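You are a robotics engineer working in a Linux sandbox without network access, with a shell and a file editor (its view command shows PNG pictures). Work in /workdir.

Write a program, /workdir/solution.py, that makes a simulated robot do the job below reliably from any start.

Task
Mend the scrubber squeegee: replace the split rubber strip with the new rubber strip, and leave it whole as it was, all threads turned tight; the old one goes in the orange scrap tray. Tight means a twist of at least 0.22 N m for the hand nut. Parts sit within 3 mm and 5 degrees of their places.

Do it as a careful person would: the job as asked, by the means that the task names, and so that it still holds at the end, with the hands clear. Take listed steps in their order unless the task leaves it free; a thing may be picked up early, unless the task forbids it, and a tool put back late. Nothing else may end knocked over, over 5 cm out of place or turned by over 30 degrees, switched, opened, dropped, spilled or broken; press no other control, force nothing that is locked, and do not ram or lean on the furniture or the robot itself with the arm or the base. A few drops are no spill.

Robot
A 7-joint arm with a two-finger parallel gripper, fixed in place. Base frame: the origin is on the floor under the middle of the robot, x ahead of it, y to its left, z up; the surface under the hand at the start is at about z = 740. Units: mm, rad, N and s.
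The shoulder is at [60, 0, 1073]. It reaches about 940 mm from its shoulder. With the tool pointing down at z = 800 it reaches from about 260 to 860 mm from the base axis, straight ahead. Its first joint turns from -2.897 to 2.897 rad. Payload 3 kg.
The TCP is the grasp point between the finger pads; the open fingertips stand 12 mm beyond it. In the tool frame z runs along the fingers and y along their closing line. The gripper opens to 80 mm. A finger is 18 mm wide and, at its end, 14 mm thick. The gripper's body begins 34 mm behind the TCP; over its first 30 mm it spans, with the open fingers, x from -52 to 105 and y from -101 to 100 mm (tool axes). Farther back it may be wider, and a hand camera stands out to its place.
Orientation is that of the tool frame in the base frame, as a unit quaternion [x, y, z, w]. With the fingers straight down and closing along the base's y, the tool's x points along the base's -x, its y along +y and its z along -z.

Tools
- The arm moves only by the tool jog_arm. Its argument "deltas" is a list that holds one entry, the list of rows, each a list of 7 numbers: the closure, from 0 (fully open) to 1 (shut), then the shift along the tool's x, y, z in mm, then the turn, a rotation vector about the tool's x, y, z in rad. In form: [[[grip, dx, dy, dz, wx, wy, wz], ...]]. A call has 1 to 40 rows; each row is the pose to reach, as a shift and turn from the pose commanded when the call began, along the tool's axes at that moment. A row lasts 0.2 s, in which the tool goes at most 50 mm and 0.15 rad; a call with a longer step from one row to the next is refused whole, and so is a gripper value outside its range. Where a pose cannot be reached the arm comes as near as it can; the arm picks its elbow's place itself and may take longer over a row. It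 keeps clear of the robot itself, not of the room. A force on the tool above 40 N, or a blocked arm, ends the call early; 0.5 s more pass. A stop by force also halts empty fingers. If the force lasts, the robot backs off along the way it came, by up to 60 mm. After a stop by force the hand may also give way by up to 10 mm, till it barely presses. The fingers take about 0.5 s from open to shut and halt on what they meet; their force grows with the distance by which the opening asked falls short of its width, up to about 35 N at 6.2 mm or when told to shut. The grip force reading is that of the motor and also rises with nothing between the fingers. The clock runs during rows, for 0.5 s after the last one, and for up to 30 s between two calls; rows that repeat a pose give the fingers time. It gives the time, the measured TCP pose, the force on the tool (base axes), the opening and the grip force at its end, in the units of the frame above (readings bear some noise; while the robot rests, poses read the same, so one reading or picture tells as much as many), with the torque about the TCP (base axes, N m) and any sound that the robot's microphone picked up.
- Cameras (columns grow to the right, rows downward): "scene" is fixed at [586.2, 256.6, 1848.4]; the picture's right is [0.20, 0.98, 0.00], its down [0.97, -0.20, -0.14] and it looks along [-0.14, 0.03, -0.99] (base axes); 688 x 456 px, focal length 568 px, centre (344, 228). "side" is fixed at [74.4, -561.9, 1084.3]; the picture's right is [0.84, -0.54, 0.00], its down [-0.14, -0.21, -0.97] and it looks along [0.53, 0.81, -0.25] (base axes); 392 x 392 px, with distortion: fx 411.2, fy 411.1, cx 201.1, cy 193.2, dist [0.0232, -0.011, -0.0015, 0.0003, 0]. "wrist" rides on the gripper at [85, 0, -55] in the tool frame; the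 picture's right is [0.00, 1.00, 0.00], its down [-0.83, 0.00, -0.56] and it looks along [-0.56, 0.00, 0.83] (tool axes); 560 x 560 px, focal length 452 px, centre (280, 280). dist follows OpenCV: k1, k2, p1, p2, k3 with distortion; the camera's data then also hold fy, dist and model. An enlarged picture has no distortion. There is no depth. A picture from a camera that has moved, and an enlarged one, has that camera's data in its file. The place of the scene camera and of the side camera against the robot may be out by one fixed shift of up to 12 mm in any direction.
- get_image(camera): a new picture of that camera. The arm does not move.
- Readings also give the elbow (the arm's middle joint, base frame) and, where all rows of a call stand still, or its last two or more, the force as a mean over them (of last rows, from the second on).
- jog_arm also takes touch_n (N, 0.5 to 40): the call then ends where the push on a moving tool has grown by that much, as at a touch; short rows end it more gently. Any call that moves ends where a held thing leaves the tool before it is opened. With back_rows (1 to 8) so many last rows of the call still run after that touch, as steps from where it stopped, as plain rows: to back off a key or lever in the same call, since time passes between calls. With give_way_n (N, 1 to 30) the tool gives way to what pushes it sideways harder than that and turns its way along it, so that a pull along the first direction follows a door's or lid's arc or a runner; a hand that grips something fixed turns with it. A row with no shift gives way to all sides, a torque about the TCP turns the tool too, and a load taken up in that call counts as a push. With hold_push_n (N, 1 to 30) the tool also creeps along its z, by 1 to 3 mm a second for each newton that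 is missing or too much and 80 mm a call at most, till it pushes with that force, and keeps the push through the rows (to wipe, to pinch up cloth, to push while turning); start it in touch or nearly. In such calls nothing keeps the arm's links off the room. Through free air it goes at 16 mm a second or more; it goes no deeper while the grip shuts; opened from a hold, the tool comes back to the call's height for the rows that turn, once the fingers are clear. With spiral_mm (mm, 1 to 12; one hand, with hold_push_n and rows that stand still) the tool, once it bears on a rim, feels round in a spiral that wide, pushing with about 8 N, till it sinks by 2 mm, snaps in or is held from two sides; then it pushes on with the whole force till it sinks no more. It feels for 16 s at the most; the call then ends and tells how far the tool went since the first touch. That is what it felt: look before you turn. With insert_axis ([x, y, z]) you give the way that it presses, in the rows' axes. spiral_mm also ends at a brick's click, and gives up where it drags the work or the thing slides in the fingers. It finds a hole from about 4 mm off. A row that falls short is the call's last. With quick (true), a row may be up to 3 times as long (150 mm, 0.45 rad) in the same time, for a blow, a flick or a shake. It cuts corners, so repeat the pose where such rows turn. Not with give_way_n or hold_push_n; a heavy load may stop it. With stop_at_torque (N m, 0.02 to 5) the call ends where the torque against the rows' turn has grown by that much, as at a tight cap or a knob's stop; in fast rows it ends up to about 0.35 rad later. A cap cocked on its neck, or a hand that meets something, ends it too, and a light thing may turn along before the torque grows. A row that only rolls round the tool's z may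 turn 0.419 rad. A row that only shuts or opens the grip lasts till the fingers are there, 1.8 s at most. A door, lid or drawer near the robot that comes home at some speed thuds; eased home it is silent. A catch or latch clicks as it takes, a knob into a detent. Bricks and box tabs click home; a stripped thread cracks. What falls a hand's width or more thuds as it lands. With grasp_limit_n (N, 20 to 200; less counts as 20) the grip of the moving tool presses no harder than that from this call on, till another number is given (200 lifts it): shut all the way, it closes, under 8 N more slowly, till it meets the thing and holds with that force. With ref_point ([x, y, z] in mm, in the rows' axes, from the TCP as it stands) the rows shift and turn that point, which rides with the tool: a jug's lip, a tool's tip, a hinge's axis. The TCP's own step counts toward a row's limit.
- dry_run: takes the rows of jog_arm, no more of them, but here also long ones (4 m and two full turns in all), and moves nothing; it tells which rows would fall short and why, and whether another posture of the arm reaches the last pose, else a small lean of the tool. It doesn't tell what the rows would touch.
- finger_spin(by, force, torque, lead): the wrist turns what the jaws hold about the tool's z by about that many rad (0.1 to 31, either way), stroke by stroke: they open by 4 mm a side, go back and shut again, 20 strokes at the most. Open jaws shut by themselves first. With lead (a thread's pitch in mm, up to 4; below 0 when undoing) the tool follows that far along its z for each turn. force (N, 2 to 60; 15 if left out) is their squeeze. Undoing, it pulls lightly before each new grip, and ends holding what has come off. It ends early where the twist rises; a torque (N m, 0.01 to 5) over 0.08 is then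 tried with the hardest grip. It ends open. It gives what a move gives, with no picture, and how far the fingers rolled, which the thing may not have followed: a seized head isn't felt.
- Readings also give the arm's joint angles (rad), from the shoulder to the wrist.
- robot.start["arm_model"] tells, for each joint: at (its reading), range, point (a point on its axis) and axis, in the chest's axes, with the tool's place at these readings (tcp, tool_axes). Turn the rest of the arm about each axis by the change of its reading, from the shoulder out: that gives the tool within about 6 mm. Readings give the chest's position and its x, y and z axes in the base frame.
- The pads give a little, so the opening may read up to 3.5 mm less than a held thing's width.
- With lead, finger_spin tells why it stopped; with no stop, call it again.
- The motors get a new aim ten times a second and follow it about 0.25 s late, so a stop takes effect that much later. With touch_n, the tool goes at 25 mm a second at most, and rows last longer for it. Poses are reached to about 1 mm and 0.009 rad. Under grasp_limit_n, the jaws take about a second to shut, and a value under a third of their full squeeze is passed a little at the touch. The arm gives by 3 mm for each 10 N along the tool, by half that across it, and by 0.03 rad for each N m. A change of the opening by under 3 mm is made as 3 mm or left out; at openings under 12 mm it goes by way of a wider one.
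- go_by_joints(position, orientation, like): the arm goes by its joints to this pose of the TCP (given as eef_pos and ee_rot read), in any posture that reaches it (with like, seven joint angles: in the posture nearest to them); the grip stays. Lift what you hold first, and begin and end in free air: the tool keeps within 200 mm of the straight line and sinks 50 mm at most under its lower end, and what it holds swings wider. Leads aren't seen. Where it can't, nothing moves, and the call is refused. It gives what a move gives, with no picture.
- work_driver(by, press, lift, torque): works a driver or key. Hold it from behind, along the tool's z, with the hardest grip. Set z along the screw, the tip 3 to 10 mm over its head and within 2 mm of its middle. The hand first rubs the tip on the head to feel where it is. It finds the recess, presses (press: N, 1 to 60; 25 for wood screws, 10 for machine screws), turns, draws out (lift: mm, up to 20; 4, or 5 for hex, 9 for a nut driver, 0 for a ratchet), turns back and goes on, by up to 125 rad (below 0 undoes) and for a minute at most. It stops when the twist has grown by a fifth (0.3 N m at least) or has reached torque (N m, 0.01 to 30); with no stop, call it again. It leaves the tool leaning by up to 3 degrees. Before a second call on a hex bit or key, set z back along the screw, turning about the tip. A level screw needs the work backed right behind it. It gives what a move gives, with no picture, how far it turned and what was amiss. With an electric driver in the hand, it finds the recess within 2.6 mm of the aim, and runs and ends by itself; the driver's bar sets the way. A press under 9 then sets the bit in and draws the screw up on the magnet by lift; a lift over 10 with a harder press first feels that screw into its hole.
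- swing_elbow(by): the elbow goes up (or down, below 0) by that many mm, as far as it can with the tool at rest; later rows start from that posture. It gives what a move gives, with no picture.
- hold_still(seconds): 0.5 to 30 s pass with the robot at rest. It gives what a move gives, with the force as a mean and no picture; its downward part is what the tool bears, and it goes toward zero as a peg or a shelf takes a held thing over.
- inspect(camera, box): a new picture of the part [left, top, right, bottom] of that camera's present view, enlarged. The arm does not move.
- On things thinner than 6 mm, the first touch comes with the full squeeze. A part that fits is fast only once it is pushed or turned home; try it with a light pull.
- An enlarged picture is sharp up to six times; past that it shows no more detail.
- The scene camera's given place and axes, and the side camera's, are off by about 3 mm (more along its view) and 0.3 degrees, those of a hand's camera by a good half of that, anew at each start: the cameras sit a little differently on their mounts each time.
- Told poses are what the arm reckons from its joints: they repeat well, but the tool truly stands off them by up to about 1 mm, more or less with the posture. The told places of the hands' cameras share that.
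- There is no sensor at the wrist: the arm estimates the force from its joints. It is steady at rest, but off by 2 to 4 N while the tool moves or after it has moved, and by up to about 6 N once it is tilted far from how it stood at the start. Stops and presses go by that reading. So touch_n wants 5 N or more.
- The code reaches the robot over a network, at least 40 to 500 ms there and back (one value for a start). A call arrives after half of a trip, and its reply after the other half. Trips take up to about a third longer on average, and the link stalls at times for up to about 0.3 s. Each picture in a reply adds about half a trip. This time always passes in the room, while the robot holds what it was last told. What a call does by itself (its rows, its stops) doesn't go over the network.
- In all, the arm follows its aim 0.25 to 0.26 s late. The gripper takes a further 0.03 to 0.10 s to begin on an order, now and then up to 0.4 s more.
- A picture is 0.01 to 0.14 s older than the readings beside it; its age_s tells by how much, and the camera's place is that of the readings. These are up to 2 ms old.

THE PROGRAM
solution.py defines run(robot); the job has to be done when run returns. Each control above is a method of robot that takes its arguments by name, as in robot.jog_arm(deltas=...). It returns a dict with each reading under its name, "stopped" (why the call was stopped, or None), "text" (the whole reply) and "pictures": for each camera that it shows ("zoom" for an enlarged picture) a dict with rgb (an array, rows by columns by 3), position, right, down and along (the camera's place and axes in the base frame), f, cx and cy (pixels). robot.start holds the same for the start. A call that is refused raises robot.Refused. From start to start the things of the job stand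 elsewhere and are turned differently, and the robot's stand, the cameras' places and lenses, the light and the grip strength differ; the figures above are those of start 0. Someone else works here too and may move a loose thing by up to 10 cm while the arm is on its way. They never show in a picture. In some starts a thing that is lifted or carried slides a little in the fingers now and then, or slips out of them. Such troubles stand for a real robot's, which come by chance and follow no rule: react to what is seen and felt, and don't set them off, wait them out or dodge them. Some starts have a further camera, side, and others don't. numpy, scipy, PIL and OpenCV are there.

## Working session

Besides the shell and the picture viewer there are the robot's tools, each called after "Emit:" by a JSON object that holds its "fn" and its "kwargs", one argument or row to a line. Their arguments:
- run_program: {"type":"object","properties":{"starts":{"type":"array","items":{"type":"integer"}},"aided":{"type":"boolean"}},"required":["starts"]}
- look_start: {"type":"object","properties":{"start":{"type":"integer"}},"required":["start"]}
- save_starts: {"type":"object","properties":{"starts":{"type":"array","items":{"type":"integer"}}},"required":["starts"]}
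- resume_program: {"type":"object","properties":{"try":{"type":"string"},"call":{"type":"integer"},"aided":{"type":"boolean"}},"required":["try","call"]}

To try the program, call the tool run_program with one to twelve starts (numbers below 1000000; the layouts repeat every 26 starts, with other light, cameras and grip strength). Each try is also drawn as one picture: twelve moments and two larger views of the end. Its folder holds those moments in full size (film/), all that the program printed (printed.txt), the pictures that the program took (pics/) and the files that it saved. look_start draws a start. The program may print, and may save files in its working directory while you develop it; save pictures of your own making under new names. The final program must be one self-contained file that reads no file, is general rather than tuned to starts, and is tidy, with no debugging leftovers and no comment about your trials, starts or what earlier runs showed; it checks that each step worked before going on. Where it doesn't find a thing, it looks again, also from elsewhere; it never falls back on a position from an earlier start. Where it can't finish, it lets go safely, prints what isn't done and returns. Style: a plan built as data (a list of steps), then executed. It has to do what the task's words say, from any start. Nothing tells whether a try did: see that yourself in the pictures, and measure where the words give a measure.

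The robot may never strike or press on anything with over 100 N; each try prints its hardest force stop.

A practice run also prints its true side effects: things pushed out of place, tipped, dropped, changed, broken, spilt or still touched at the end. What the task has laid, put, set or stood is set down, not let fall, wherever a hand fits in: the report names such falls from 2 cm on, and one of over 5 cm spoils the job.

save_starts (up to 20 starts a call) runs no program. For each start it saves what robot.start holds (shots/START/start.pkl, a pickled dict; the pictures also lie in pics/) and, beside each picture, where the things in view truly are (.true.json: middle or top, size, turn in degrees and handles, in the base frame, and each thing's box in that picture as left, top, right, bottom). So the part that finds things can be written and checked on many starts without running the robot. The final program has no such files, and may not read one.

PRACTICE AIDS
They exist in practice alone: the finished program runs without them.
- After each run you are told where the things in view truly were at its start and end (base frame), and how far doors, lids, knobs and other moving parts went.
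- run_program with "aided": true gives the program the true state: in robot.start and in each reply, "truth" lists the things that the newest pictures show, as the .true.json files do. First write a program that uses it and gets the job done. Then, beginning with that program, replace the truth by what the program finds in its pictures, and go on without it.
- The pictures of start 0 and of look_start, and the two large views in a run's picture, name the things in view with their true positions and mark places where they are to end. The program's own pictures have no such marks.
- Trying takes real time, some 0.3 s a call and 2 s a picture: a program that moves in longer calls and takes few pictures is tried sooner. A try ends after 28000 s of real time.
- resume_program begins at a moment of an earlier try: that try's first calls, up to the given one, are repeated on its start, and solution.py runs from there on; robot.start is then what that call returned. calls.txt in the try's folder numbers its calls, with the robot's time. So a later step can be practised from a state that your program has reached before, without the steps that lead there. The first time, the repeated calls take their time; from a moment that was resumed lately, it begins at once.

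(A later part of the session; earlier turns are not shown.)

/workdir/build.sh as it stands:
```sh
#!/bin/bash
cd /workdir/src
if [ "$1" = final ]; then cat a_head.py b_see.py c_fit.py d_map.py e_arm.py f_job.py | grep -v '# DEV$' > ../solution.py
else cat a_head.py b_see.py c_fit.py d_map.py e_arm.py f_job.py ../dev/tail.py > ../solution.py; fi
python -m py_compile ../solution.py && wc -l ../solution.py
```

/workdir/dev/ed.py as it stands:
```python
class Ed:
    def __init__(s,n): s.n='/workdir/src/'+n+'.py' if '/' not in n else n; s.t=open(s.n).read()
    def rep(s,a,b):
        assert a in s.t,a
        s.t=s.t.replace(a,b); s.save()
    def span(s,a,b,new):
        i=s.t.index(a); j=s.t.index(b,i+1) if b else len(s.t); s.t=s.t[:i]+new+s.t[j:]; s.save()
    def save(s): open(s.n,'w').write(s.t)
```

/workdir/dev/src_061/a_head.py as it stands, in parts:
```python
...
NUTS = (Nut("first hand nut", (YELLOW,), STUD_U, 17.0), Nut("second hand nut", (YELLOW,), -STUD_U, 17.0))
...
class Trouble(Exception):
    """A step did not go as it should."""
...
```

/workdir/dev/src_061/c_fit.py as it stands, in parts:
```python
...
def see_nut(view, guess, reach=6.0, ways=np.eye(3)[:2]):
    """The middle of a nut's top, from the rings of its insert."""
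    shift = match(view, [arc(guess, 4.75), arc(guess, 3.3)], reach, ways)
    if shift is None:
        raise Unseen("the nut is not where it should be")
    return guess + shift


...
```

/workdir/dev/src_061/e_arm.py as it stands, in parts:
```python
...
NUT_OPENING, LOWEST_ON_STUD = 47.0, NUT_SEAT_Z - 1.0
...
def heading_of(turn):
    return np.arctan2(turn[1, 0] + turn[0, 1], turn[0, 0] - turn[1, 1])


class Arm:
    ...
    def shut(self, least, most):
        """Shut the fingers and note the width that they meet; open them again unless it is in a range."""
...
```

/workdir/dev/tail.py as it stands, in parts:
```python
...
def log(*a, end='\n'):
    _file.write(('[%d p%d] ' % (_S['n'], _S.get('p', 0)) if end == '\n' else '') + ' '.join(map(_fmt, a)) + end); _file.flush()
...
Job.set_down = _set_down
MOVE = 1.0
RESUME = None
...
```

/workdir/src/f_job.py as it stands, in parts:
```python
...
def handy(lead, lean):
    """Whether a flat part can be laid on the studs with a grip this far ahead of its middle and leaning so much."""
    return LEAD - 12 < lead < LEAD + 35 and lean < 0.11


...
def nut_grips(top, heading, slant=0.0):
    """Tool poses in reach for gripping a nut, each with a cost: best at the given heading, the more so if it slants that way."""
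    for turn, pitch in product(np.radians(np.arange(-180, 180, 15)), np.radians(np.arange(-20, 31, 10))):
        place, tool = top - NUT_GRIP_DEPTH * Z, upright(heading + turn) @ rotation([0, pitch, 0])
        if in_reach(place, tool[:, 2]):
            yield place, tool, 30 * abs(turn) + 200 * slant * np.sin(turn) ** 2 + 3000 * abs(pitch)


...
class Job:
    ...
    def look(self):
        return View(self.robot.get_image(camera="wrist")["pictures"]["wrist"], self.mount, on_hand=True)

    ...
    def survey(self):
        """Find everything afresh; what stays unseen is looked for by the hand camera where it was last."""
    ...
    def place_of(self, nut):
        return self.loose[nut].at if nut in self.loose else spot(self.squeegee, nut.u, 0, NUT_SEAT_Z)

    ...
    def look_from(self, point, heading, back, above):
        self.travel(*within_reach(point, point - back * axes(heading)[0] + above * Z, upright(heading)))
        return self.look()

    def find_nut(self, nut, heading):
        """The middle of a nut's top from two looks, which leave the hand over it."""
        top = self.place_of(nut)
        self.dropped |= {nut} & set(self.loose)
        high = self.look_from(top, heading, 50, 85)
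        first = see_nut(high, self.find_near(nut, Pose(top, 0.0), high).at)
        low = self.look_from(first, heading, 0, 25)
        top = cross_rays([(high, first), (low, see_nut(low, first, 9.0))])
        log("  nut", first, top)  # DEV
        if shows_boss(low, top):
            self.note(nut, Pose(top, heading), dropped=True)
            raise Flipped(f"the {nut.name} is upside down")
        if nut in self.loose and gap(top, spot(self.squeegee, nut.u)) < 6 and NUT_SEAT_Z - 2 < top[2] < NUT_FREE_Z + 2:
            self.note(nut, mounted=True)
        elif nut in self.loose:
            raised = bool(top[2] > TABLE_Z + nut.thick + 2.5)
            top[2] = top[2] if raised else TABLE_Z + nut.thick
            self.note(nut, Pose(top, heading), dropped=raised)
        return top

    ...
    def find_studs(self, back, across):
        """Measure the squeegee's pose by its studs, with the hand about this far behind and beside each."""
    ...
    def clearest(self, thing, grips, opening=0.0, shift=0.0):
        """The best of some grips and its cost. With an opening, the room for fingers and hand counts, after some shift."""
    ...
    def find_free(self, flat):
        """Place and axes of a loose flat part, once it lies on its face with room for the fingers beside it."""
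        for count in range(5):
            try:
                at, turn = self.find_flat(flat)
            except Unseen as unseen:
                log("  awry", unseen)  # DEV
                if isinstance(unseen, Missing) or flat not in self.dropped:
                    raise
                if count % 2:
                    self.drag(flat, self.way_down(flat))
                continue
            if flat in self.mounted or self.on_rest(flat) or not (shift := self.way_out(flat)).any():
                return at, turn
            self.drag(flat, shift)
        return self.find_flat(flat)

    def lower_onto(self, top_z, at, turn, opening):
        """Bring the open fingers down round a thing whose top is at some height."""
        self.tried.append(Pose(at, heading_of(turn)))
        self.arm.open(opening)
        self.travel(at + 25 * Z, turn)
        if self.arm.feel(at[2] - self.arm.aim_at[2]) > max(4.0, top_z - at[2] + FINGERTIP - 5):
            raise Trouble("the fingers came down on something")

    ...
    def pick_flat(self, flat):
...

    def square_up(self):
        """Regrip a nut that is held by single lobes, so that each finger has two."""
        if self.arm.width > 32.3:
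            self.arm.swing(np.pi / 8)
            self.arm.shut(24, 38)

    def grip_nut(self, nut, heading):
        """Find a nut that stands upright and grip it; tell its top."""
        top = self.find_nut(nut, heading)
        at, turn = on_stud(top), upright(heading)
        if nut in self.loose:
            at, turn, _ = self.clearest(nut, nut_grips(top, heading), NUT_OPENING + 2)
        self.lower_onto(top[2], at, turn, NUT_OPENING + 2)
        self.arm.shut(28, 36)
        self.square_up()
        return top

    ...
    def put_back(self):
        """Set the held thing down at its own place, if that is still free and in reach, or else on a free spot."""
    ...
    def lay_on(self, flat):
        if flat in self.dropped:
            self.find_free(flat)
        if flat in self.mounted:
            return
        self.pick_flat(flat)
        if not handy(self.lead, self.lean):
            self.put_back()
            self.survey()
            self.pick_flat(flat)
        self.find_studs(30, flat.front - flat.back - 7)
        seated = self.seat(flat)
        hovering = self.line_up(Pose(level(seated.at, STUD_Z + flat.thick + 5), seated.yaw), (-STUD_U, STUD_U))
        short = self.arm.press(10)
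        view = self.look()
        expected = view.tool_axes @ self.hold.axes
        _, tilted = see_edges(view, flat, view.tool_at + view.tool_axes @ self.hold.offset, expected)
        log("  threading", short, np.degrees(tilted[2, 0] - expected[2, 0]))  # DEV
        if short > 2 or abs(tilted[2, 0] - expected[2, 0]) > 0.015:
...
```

View /workdir/view/m.png

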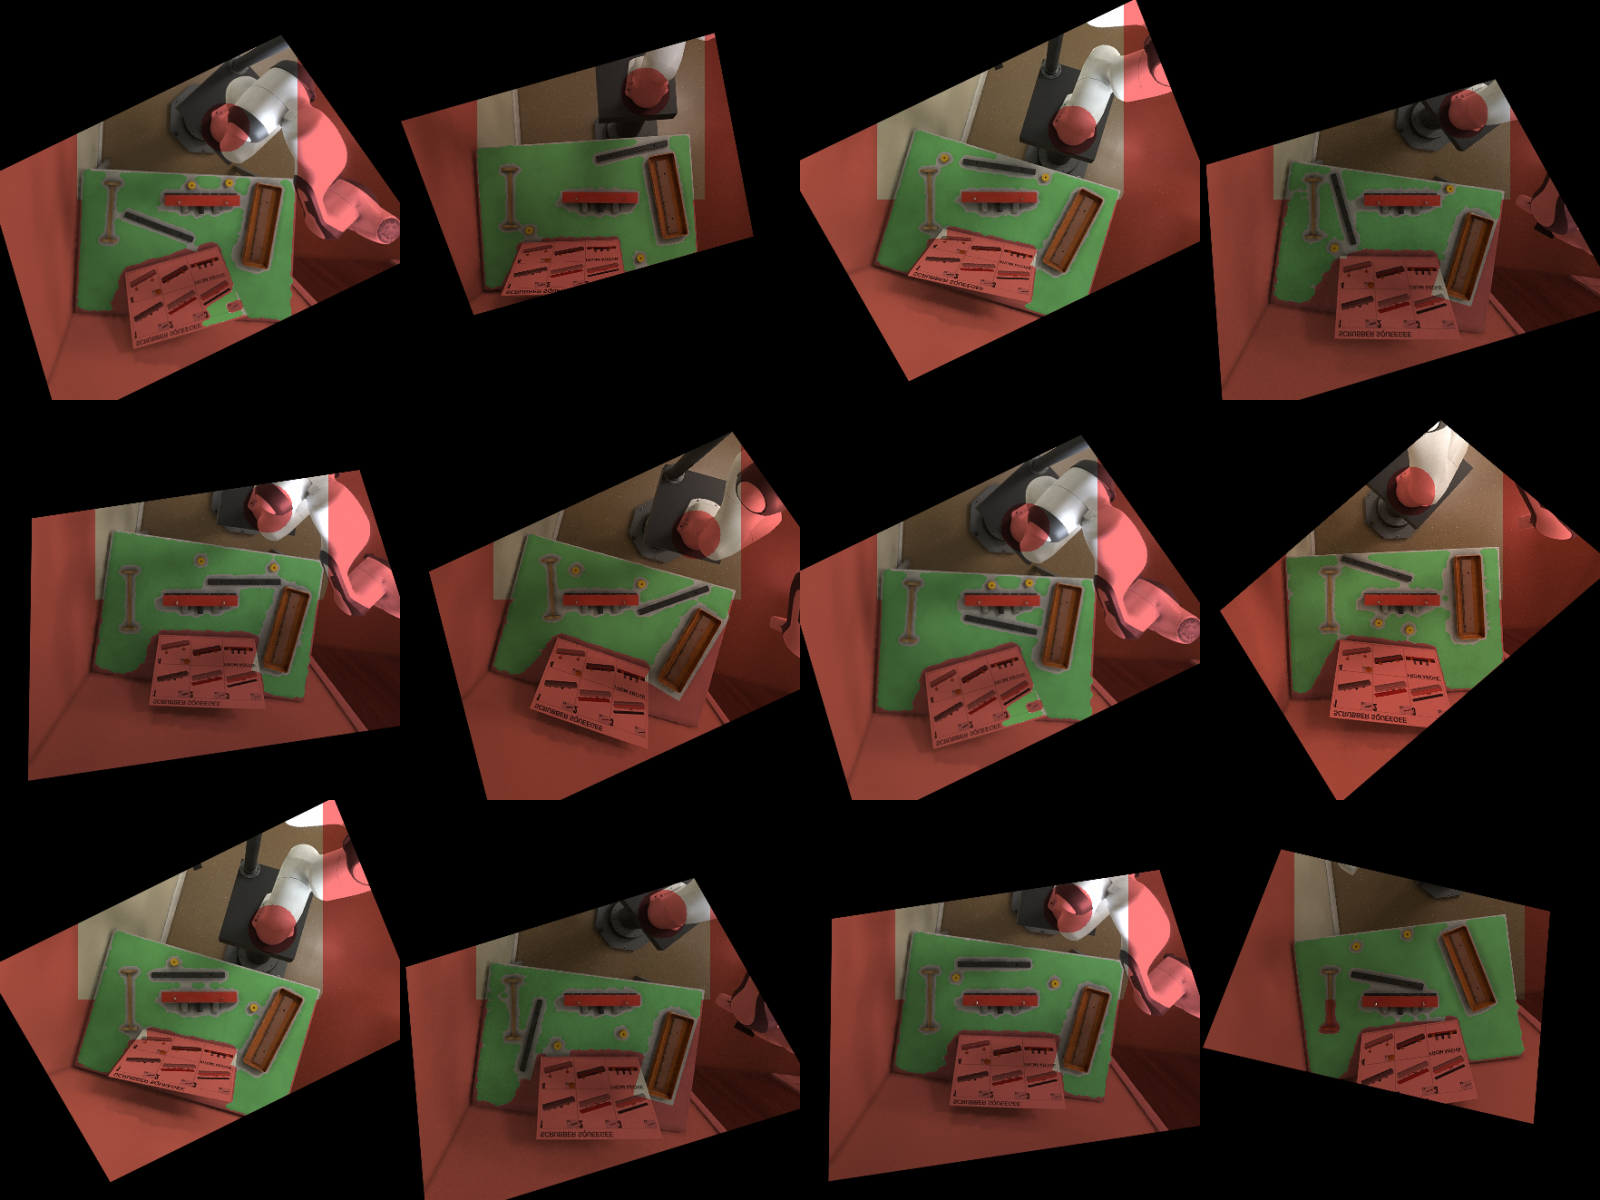

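```bash
cd /workdir/src; export PYTHONPATH=../dev; python - <<'E'
from ed import Ed
e=Ed('f_job')
e.rep('''        self.pick_flat(flat)
        if not handy(self.lead, self.lean):
            self.put_back()
            self.survey()
            self.pick_flat(flat)
        self.find_studs(30''','''        self.pick_handy(flat)
        self.find_studs(30''')
e.rep('''    def square_up(self):''','''    def pick_handy(self, flat):
        """Pick up a flat part with a grip that suits the studs; where it lies too awkwardly, lay it elsewhere first."""
        for put_down in (self.put_back, self.park):
            self.pick_flat(flat)
            if handy(self.lead, self.lean):
                return
            put_down()
            self.survey()
        raise Trouble(f"the {flat.name} cannot be gripped well where it lies")

    def square_up(self):''')
e.rep('''        top = self.place_of(nut)
        self.dropped |= {nut} & set(self.loose)
        high = self.look_from(top, heading, 50, 85)
''','''        top, back = self.place_of(nut), 50
        if nut in self.loose:
            self.dropped.add(nut)
            heading, back = heading_of(self.clearest(nut, nut_grips(top, heading), NUT_OPENING + 2)[1]), 20
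        high = self.look_from(top, heading, back, 85)
''')
e.rep('''            at, turn, _ = self.clearest(nut, nut_grips(top, heading), NUT_OPENING + 2)
        self.lower_onto(top[2], at, turn, NUT_OPENING + 2)
        self.arm.shut(28, 36)''','''            at, turn, _ = self.clearest(nut, nut_grips(top, self.loose[nut].yaw), NUT_OPENING + 2)
        self.lower_onto(top[2], at, turn, NUT_OPENING + 2)
        self.arm.shut(28, 36)''')
e.rep('''            except Unseen as unseen:
                log("  awry", unseen)  # DEV
''','''            except Unseen as unseen:
                log("  awry", unseen)  # DEV
''')
E
grep -n "tipping_spot\|self.tip_over\|self.loose\[nut\]" f_job.py | head -20; cd ..; ./build.sh
```

```text
167:        return self.loose[nut].at if nut in self.loose else spot(self.squeegee, nut.u, 0, NUT_SEAT_Z)
516:            at, turn, _ = self.clearest(nut, nut_grips(top, self.loose[nut].yaw), NUT_OPENING + 2)
545:                    top, tips = self.loose[nut].at, 2
556:            free = self.table.tipping_spot(self.obstacles(nut), Pose(at, heading_of(turn)))
561:                self.tip_over(self.loose[nut])
831:        top = self.grip_nut(nut, self.loose[nut].yaw if nut in self.loose else roll_middle(self.place_of(nut)) + np.pi / 2)
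1783 ../solution.py
```

Emit:
{"fn": "run_program", "kwargs": {
  "starts": [0,8,3,14],
  "aided": true
}}

```text
start 0: the program ran to its end; ended at 1053 s after 569 calls; force stops 2, the hardest at 40 N; side effects: none; picture: runs/062_start0/film.png
truly, at the start (base frame, mm): scrubber squeegee middle [533.0, 234.0, 771.0], turned -86.0 degrees; new rubber strip middle [486.0, 626.0, 756.0], turned -177.0 degrees; clamp bar middle [519.0, 233.0, 786.0], turned -86.0 degrees; hand nut middle [512.0, 332.0, 799.0], turned -86.0 degrees; hand nut middle [526.0, 133.0, 799.0], turned -86.0 degrees; split rubber strip middle [511.0, 232.0, 778.0], turned -86.0 degrees; orange scrap tray top [524.0, -58.0, 744.0], turned -96.0 degrees
truly, at the end (base frame, mm): scrubber squeegee middle [539.0, 238.0, 771.0], turned -89.0 degrees; new rubber strip middle [518.0, 238.0, 778.0], turned -89.0 degrees; clamp bar middle [525.0, 238.0, 786.0], turned -89.0 degrees; hand nut middle [523.0, 337.0, 799.0], turned -101.0 degrees; hand nut middle [526.0, 137.0, 799.0], turned -93.0 degrees; split rubber strip middle [526.0, -56.0, 746.0], turned 174.0 degrees; orange scrap tray top [524.0, -58.0, 744.0], turned -96.0 degrees
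take off the first hand nut: stopped in row 2: the force on the tool passed its limit at 40 N (the readings are from after the stop); the commanded pose is now the measured one
take off the clamp bar: stopped in row 1: the force on the tool passed its limit at 40 N (the readings are from after the stop); the commanded pose is now the measured one
lay the clamp bar on the studs: the clamp bar sits askew in the fingers
The squeegee is mended.

start 8: the program ran to its end; ended at 643 s after 403 calls; force stops 1, the hardest at 40 N; side effects: none; picture: runs/062_start8/film.png
truly, at the start (base frame, mm): scrubber squeegee middle [366.0, -167.0, 771.0], turned -138.0 degrees; new rubber strip middle [685.0, 70.0, 756.0], turned 136.0 degrees; clamp bar middle [356.0, -157.0, 786.0], turned -138.0 degrees; hand nut middle [430.0, -90.0, 799.0], turned -138.0 degrees; hand nut middle [282.0, -225.0, 799.0], turned -138.0 degrees; split rubber strip middle [351.0, -152.0, 778.0], turned -138.0 degrees; orange scrap tray top [234.0, -413.0, 744.0], turned -128.0 degrees; squeegee leaflet middle [672.0, -350.0, 873.0], turned -154.0 degrees; scrap tray middle [234.0, -413.0, 755.0], turned -128.0 degrees
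truly, at the end (base frame, mm): scrubber squeegee middle [365.0, -169.0, 771.0], turned -138.0 degrees; new rubber strip middle [351.0, -154.0, 778.0], turned -137.0 degrees; clamp bar middle [356.0, -159.0, 786.0], turned -138.0 degrees; hand nut middle [356.0, -36.0, 748.0], turned 72.0 degrees; hand nut middle [216.0, -183.0, 748.0], turned 143.0 degrees; split rubber strip middle [234.0, -415.0, 746.0], turned 142.0 degrees; orange scrap tray top [234.0, -413.0, 744.0], turned -128.0 degrees; scrap tray middle [234.0, -413.0, 755.0], turned -128.0 degrees
screw the first hand nut on tight: the fingers came down on something
screw the first hand nut on tight: the fingers came down on something
screw the first hand nut on tight: the fingers came down on something
screw the first hand nut on tight: the fingers came down on something
screw the first hand nut on tight: the fingers came down on something
screw the first hand nut on tight: stopped in row 2: the force on the tool passed its limit at 40 N (the readings are from after the stop); the commanded pose is now the measured one
screw the first hand nut on tight: the fingers came down on something
screw the first hand nut on tight: the fingers came down on something
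screw the first hand nut on tight: the fingers came down on something
screw the first hand nut on tight: the fingers came down on something
Not done: screw the first hand nut on tight; screw the second hand nut on tight; stand clear

start 3: the program ran to its end; ended at 882 s after 565 calls; force stops 0; side effects: none; picture: runs/062_start3/film.png
truly, at the start (base frame, mm): scrubber squeegee middle [219.0, 702.0, 771.0], turned -34.0 degrees; new rubber strip middle [3.0, 806.0, 756.0], turned -123.0 degrees; clamp bar middle [212.0, 690.0, 786.0], turned -34.0 degrees; hand nut middle [128.0, 746.0, 799.0], turned -34.0 degrees; hand nut middle [295.0, 635.0, 799.0], turned -34.0 degrees; split rubber strip middle [207.0, 684.0, 778.0], turned -34.0 degrees; orange scrap tray top [456.0, 509.0, 744.0], turned -38.0 degrees; scrap tray middle [456.0, 509.0, 755.0], turned -38.0 degrees
truly, at the end (base frame, mm): scrubber squeegee middle [216.0, 702.0, 771.0], turned -36.0 degrees; new rubber strip middle [202.0, 685.0, 778.0], turned -35.0 degrees; clamp bar middle [208.0, 691.0, 786.0], turned -35.0 degrees; hand nut middle [126.0, 749.0, 799.0], turned -67.0 degrees; hand nut middle [289.0, 633.0, 799.0], turned 114.0 degrees; split rubber strip middle [454.0, 510.0, 746.0], turned -128.0 degrees; orange scrap tray top [456.0, 509.0, 744.0], turned -38.0 degrees
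The squeegee is mended.

start 14: the program ran to its end; ended at 971 s after 590 calls; force stops 0; side effects: none; picture: runs/062_start14/film.png
truly, at the start (base frame, mm): scrubber squeegee middle [343.0, 558.0, 771.0], turned -29.0 degrees; new rubber strip middle [64.0, 694.0, 756.0], turned -119.0 degrees; clamp bar middle [336.0, 546.0, 786.0], turned -29.0 degrees; hand nut middle [248.0, 593.0, 799.0], turned -29.0 degrees; hand nut middle [424.0, 498.0, 799.0], turned -29.0 degrees; split rubber strip middle [332.0, 539.0, 778.0], turned -29.0 degrees; orange scrap tray top [577.0, 341.0, 744.0], turned -39.0 degrees
truly, at the end (base frame, mm): scrubber squeegee middle [345.0, 556.0, 771.0], turned -29.0 degrees; new rubber strip middle [336.0, 538.0, 778.0], turned -29.0 degrees; clamp bar middle [338.0, 544.0, 786.0], turned -29.0 degrees; hand nut middle [245.0, 815.0, 748.0], turned 32.0 degrees; hand nut middle [426.0, 495.0, 799.0], turned 132.0 degrees; split rubber strip middle [577.0, 343.0, 746.0], turned -129.0 degrees; orange scrap tray top [577.0, 342.0, 744.0], turned -39.0 degrees
screw the second hand nut on tight: the fingers came down on something
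screw the second hand nut on tight: the nut is not where it should be
screw the second hand nut on tight: the nut is not where it should be
screw the second hand nut on tight: the nut is not where it should be
screw the second hand nut on tight: the nut is not where it should be
screw the second hand nut on tight: the nut is not where it should be
screw the second hand nut on tight: the nut is not where it should be
screw the second hand nut on tight: the nut is not where it should be
screw the second hand nut on tight: the nut is not where it should be
screw the second hand nut on tight: the nut is not where it should be
Not done: screw the second hand nut on tight; stand clear
```

```bash
cd /workdir; grep -n MOVED runs/062_start*/log.txt | cut -c1-150; echo; sed -n '/STEP screw the first/,$p' runs/062_start8/log.txt | grep -v ' survey ' | cut -c1-170 | head -32; echo; sed -n '/STEP screw the second/,$p' runs/062_start14/log.txt | cut -c1-190 | head -24; grep -n "STOP\|TROUBLE" runs/062_start0/log.txt | cut -c1-260
```

```text
runs/062_start0/log.txt:20:[73 p18]   MOVED first hand nut [131.98 24.56 0. ] 729.77 0.00
runs/062_start0/log.txt:48:[138 p27]   MOVED second hand nut [29.49 78.54 0. ] 779.79 0.00
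runs/062_start0/log.txt:62:[160 p31]   MOVED clamp bar [ -65.81 -171.56 0. ] 272.40 13.75
runs/062_start14/log.txt:22:[78 p18]   MOVED first hand nut [-72.19 -39.18 0. ] 341.42 0.00
runs/062_start14/log.txt:37:[138 p25]   MOVED second hand nut [35.25 87.01 0. ] 831.50 -16.04
runs/062_start14/log.txt:52:[160 p29]   MOVED clamp bar [-67.29 7.33 0. ] 449.48 0.00
runs/062_start3/log.txt:23:[76 p18]   MOVED first hand nut [ 29.35 -147.9 0. ] 350.49 0.00
runs/062_start3/log.txt:38:[135 p25]   MOVED second hand nut [-28.06 175.27 0. ] 712.32 0.00
runs/062_start3/log.txt:52:[157 p29]   MOVED clamp bar [ 84.04 -158.55 0. ] 439.47 0.00
runs/062_start8/log.txt:19:[73 p18]   MOVED first hand nut [-153.52 128.8 0. ] 250.34 16.04
runs/062_start8/log.txt:35:[128 p25]   MOVED second hand nut [-201.68 -66.36 0. ] 298.17 2.29

[273 p63] STEP screw the first hand nut on tight
[280 p65]   near first hand nut [ 216.6 -185.53 757. ] 0.00 0.89
[282 p66]   nut [ 215.82 -183.99 757. ] [ 215.71 -183.81 757.75]
[285 p66] TROUBLE <run_path>.Trouble: the fingers came down on something < carry_out screw_on_nut grip_nut lower_onto match [1.22 8.62]
[292 p68]   near first hand nut [ 215.83 -185.63 757. ] 0.00 0.89
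[294 p69]   nut [ 215.79 -183.91 757. ] [ 215.4 -183.49 759.07]
[297 p69] TROUBLE <run_path>.Trouble: the fingers came down on something < carry_out screw_on_nut grip_nut lower_onto match [1.2 8.63]
[304 p71]   near first hand nut [ 216.52 -185.31 757. ] 0.00 0.89
[306 p72]   nut [ 215.84 -184.19 757. ] [ 215.82 -184.14 757.2 ]
[309 p72] TROUBLE <run_path>.Trouble: the fingers came down on something < carry_out screw_on_nut grip_nut lower_onto match [1.22 8.74]
[316 p74]   near first hand nut [ 216.2 -185.29 757. ] 0.00 0.89
[318 p75]   nut [ 216.02 -184.09 757. ] [ 215.87 -183.9 757.87]
[321 p75] TROUBLE <run_path>.Trouble: the fingers came down on something < carry_out screw_on_nut grip_nut lower_onto match [1.17 8.36]
[328 p77]   near first hand nut [ 215.26 -186.05 757. ] 0.00 0.89
[330 p78]   nut [ 215.74 -184.13 757. ] [ 215.83 -183.82 758.09]
[333 p78] TROUBLE <run_path>.Trouble: the fingers came down on something < carry_out screw_on_nut grip_nut lower_onto match [1.23 8.66]
[340 p80]   near first hand nut [ 216.96 -183.81 757. ] 0.00 0.89
[341 p80] STOP stopped in row 2: the force on the tool passed its limit at 40 N (the readings are from after the stop); the commanded pose is now the measured one [ 229. 
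[341 p80]     T new rubber strip [ 350. -153. 780. -137. 12.]
[341 p80]     T clamp bar [ 356. -158. 789. -138. 11.]
[341 p80] TROUBLE <run_path>.Trouble: stopped in row 2: the force on the tool passed its limit at 40 N (the readings are from after the stop); the commanded pose is now t
[342 p80]     T new rubber strip [ 351. -154. 778. -137. 0.]
[342 p80]     T clamp bar [ 356. -159. 786. -138. 0.]
[350 p83]   dropped nut [ 216.05 -183.89 751.81] [-0.44 -0.49 4.48] 0.98 -66.76
[352 p84]   near first hand nut [ 216.05 -183.89 758.81] 0.00 0.89
[354 p85]   nut [ 215.33 -183.89 758.81] [ 215.76 -183.75 757.41]
[356 p86]   near first hand nut [ 216.76 -183.75 757. ] 0.00 0.89
[357 p86] KEY out of reach, approached as far as the arm can row 1
[357 p86]     elbow raised -91.28 [-0.03 -0.26 -0.93 2.99 -0.45 0.53 -0.42] [ 0.15 -0.09 -0.08] clock: 581.6 eef_pos: [246.1, -196.7, 838.0] ee_rot: [0.047, 0.995, 0.063,
[359 p87]   nut [ 215.94 -183.71 757. ] [ 215.74 -183.77 757.64]
[362 p87] KEY out of reach, approached as far as the arm can row 1
[362 p87]     elbow raised 131.44 [ 0.04 0.2 -0.72 2.9 -0.3 0.55 -0.31] [ 0.2 0.2 -0.05] clock: 586.8 eef_pos: [216.1, -183.5, 777.9] ee_rot: [0.044, 0.965, 0.012, -0.258

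[418 p73] STEP screw the second hand nut on tight
[422 p74]   survey second hand nut [240.57 813.95 757. ] -118.30 0.90
[422 p74]   survey squeegee [339.34 543.1 740. ] -28.39 0.86
[426 p75]   near second hand nut [240.57 815.95 757. ] 0.00 0.82
[428 p76]   nut [240.79 815.21 757. ] [240.66 814.87 757.33]
[430 p76]     T squeegee leaflet [525. 721. 873. -45. 0.]
[431 p76]     T squeegee leaflet [529. 723. 873. -46. 0.]
[431 p76] TROUBLE <run_path>.Trouble: the fingers came down on something < carry_out screw_on_nut grip_nut lower_onto match [1.13 8.6 ]
[435 p77]   survey second hand nut [240.66 814.87 757. ] -73.30 0.89
[435 p77]   survey squeegee [339.34 543.1 740. ] -28.39 0.85
[439 p78]   near second hand nut [240.66 815.87 757. ] 0.00 0.79
[441 p79]   nut [240.66 814.93 757. ] [241.02 815.56 756.18]
[446 p80] TROUBLE <run_path>.Unseen: the nut is not where it should be < carry_out screw_on_nut take see_nut match [1.03 2.82]
[452 p81]   survey second hand nut [240.33 814.83 757. ] -133.30 0.90
[452 p81]   survey squeegee [339.34 543.1 740. ] -28.74 0.86
[456 p82]   near second hand nut [240.33 814.83 757. ] 0.00 0.79
[458 p83]   nut [240.85 814.83 757. ] [240.83 815.33 756.58]
[463 p84] TROUBLE <run_path>.Unseen: the nut is not where it should be < carry_out screw_on_nut take see_nut match [1.03 2.83]
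[469 p85]   survey second hand nut [241.55 814.64 757. ] -133.30 0.90
[469 p85]   survey squeegee [340.22 542.63 740. ] -28.39 0.86
[473 p86]   near second hand nut [240.55 814.64 757. ] 0.00 0.82
[475 p87]   nut [240.93 814.68 757. ] [240.95 815.16 756.47]
[478 p87]     T squeegee leaflet [532. 725. 873. -47. 0.]
[480 p88] TROUBLE <run_path>.Unseen: the nut is not where it should be < carry_out screw_on_nut take see_nut match [0.93 2.65]
23:[76 p18] STOP stopped in row 2: the force on the tool passed its limit at 40 N (the readings are from after the stop); the commanded pose is now the measured one [784.2 74.4 818.8] [-0.1 0.5 1.2]
25:[76 p18] TROUBLE <run_path>.Trouble: stopped in row 2: the force on the tool passed its limit at 40 N (the readings are from after the stop); the commanded pose is now the measured one < carry_out take_off_nut park _set_down travel go jog match [ 1.12 10.87
65:[166 p31] STOP stopped in row 1: the force on the tool passed its limit at 40 N (the readings are from after the stop); the commanded pose is now the measured one [311.3 41.9 759.5] [-0.7 -0.5 -0.5]
67:[166 p31] TROUBLE <run_path>.Trouble: stopped in row 1: the force on the tool passed its limit at 40 N (the readings are from after the stop); the commanded pose is now the measured one < carry_out take_off_bar park _set_down let_go open jog match [ 0.67 10
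147:[287 p62] TROUBLE <run_path>.Trouble: the clamp bar sits askew in the fingers < carry_out lay_on line_up match [0.42 6.27]
```

```bash
cd /workdir/src; export PYTHONPATH=../dev; python - <<'E'
from ed import Ed
e=Ed('f_job')
e.rep('''        if thing in NUTS and thing not in self.dropped:
            view = self.look()
            at, tool_at = see_nut(view, at), view.tool_at
''','''        if thing in NUTS and thing not in self.dropped:
            view = self.look()
            with suppress(Unseen):
                at, tool_at = see_nut(view, at), view.tool_at
''')
E
cd ..; ./build.sh; cat dev/res.sh; grep -h -A2 " idle" runs/062_start[03]/log.txt | cut -c1-700
```

```text
1784 ../solution.py
#!/bin/bash
# res.sh RUN call [stop-at-step]: build a solution that resumes from the saved state
cd /workdir; ./build.sh >/dev/null
python - "$1" "$2" "$3" <<'P'
import sys
run,n,stop=sys.argv[1:]
L=[eval(l) for l in open(f'/workdir/runs/{run}/states.txt')]
s=[x for x in L if x['n']==int(n)]
if not s: print([(x['n'],x['step'][:22]) for x in L]); sys.exit()
t=open('/workdir/solution.py').read().replace('RESUME = None','RESUME = '+repr(s[-1])).replace('STOP_AT = None','STOP_AT = '+repr(stop or None))
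open('/workdir/solution.py','w').write(t); print('resume',run,n,s[-1]['step'])
P
[401 p87]   idle [-0.01 -0.01 0.02 0.07 -0.01 -0.03 0.05 -0.08 -0.11 -0.07 0.03 -0.1 ]
-0.09/0.0 0.01/0.0 -0.05/0.0 0.18/0.0 0.04/0.0 -0.05/0.0 0.04/0.0 -0.09/0.0 -0.23/0.0 0.07/0.0 0.10/0.0 0.07/0.0 0.13/0.0 0.09/0.0 0.12/0.0 -0.04/0.0 0.04/0.0 0.07/0.0 0.02/0.0 0.13/0.0 0.08/0.0 0.07/0.0 -0.15/0.0 0.04/0.0 0.05/0.0 0.21/0.0 0.03/0.0 0.01/0.0 0.04/0.0 0.18/0.0 0.13/0.0 0.30/0.0 0.19/0.0 0.35/0.0 0.22/0.0 0.30/0.0 0.21/0.0 0.48/0.0 0.56/0.0 [441 p87] 
  tight 0.04 0.35
--
[520 p103]   idle [-0.04 -0.02 -0.03 0.05 0.05 0.06 -0.01 0.08 0.26 0.09 0. -0.1 ]
-0.10/0.0 0.01/0.0 -0.08/0.0 -0.07/0.0 0.07/0.0 0.18/0.0 -0.08/0.0 -0.11/0.0 0.02/0.0 0.08/0.0 0.15/0.0 0.04/0.0 -0.02/0.0 -0.13/0.0 -0.07/0.0 0.02/0.0 0.02/0.0 0.00/0.0 -0.06/0.0 0.10/0.0 0.16/0.0 0.24/0.0 0.00/0.0 0.06/0.0 0.05/0.0 -0.10/0.0 -0.12/0.0 -0.13/0.0 0.06/0.0 -0.05/0.0 -0.20/0.0 0.03/0.0 0.23/0.0 0.26/0.0 0.29/0.0 [559 p103]     T new rubber strip [518. 238. 778. -89. 0.]
0.46/0.0 [559 p103] 
--
[336 p69]   idle [-0.02 0.01 0.06 0.02 0.01 0.04 -0.03 -0.03 -0.07 0.04 0.07 0.03]
0.07/0.0 0.03/0.0 -0.07/0.0 0.04/0.0 0.10/0.0 -0.02/0.0 -0.06/0.0 -0.08/0.0 0.01/0.0 0.03/0.0 -0.03/0.0 0.03/0.0 -0.03/0.0 -0.02/0.0 -0.10/0.0 -0.01/0.0 -0.03/0.0 0.01/0.0 0.05/0.0 0.00/0.0 -0.05/0.0 0.00/0.0 0.05/0.0 -0.09/0.0 -0.03/0.0 -0.05/0.0 -0.03/0.0 0.04/0.0 0.01/0.0 -0.03/0.0 0.04/0.0 0.13/0.0 0.11/0.0 0.10/0.0 -0.05/0.0 -0.02/0.0 0.02/0.0 -0.02/0.0 -0.10/0.0 -0.01/0.0 -0.02/0.0 0.12/0.0 0.02/0.0 0.00/0.0 -0.03/0.0 0.08/0.0 0.00/0.0 -0.07/0.0 -0.08/0.0 0.00/0.0 -0.04/0.0 -0.11/0.0 0.02/0.0 0.00/0.0 -0.07/0.0 -0.01/0.0 -0.04/0.0 -0.03/0.0 0.08/0.0 -0.01/0.0 0.12/0.0 0.09/0.0 -0.15/0.0 0.22/0.0 0.32/0.0 0.47/0.0 0.43/0.0 [408 p69] 
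  tight 0.00 0.36
--
[480 p82]   idle [ 0.01 0.1 -0.06 0. 0.03 0.03 0.08 0.03 0.02 -0.03 -0.08 0.12]
0.00/0.0 -0.03/0.0 -0.07/0.0 0.04/0.0 -0.14/0.0 0.12/0.0 -0.10/0.0 -0.02/0.0 0.06/0.0 0.03/0.0 -0.01/0.0 -0.03/0.0 0.07/0.0 -0.05/0.0 -0.10/0.0 0.12/0.0 -0.03/0.0 0.07/0.0 0.03/0.0 0.00/0.0 [502 p82]     T scrubber squeegee [217. 704. 771. -35. 0.]
-0.04/0.0 -0.06/0.0 0.01/0.0 0.05/0.0 -0.02/0.0 -0.10/0.0 -0.05/0.0 -0.08/0.0 -0.03/0.0 0.02/0.0 -0.06/0.0 -0.03/0.0 0.07/0.0 -0.02/0.0 0.09/0.0 -0.03/0.0 -0.10/0.0 0.04/0.0 0.04/0.0 0.10/0.0 0.01/0.0 0.05/0.0 -0.03/0.0 -0.04/0.0 0.25/0.0 0.04/0.0 -0.01/0.0 0.05/0.0 0.02/0.0 0.03/0.0 -0.03/0.0 0.03/0.0 0.06/0.0 -0.03/0.0 0.02/0.0 0.20/0.0 0.04/0.0 0.16/0.0 -0.08/0.0 0.04/0.0 -0.01/0.0 0.09/0.0 0.10/0.0 0.01/0.0 0.18/0.0 -0.14/0.0 0.35/0.0 [553 p82]     T hand nut [290. 635. 799. 115. 0.]
```

```bash
cd /workdir; sed -i 's/^MOVE = 1.0/MOVE = 0/' dev/tail.py; dev/res.sh 062_start14 418; grep -n "^MOVE" solution.py
```

```text
resume 062_start14 418 screw the second hand nut on tight
1775:MOVE = 0
```

Emit:
{"fn": "resume_program", "kwargs": {
  "try": "062_start14",
  "call": 418,
  "aided": true
}}

```text
start 14: the program ran to its end; ended at 985 s after 198 calls; force stops 0; side effects: none; picture: runs/063_start14/film.png
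truly, at the start (base frame, mm): scrubber squeegee middle [343.0, 558.0, 771.0], turned -29.0 degrees; new rubber strip middle [64.0, 694.0, 756.0], turned -119.0 degrees; clamp bar middle [336.0, 546.0, 786.0], turned -29.0 degrees; hand nut middle [248.0, 593.0, 799.0], turned -29.0 degrees; hand nut middle [424.0, 498.0, 799.0], turned -29.0 degrees; split rubber strip middle [332.0, 539.0, 778.0], turned -29.0 degrees; orange scrap tray top [577.0, 341.0, 744.0], turned -39.0 degrees
truly, at the end (base frame, mm): scrubber squeegee middle [345.0, 555.0, 771.0], turned -29.0 degrees; new rubber strip middle [336.0, 537.0, 778.0], turned -29.0 degrees; clamp bar middle [338.0, 543.0, 786.0], turned -29.0 degrees; hand nut middle [251.0, 591.0, 799.0], turned 157.0 degrees; hand nut middle [426.0, 494.0, 799.0], turned 132.0 degrees; split rubber strip middle [577.0, 343.0, 746.0], turned -129.0 degrees; orange scrap tray top [577.0, 342.0, 744.0], turned -39.0 degrees
screw the second hand nut on tight: the fingers came down on something
screw the second hand nut on tight: the second hand nut sits askew in the fingers
The squeegee is mended.
```

```bash
cd /workdir; ./build.sh; grep -n "^MOVE\|^RESUME\|^INJECT\|^STOP_AT" solution.py; cp -r src dev/src_064
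```

```text
1784 ../solution.py
1775:MOVE = 0
1776:RESUME = None
1777:STOP_AT = None
1778:INJECT, SEED, MAXDROPS = {}, 2, 4
```

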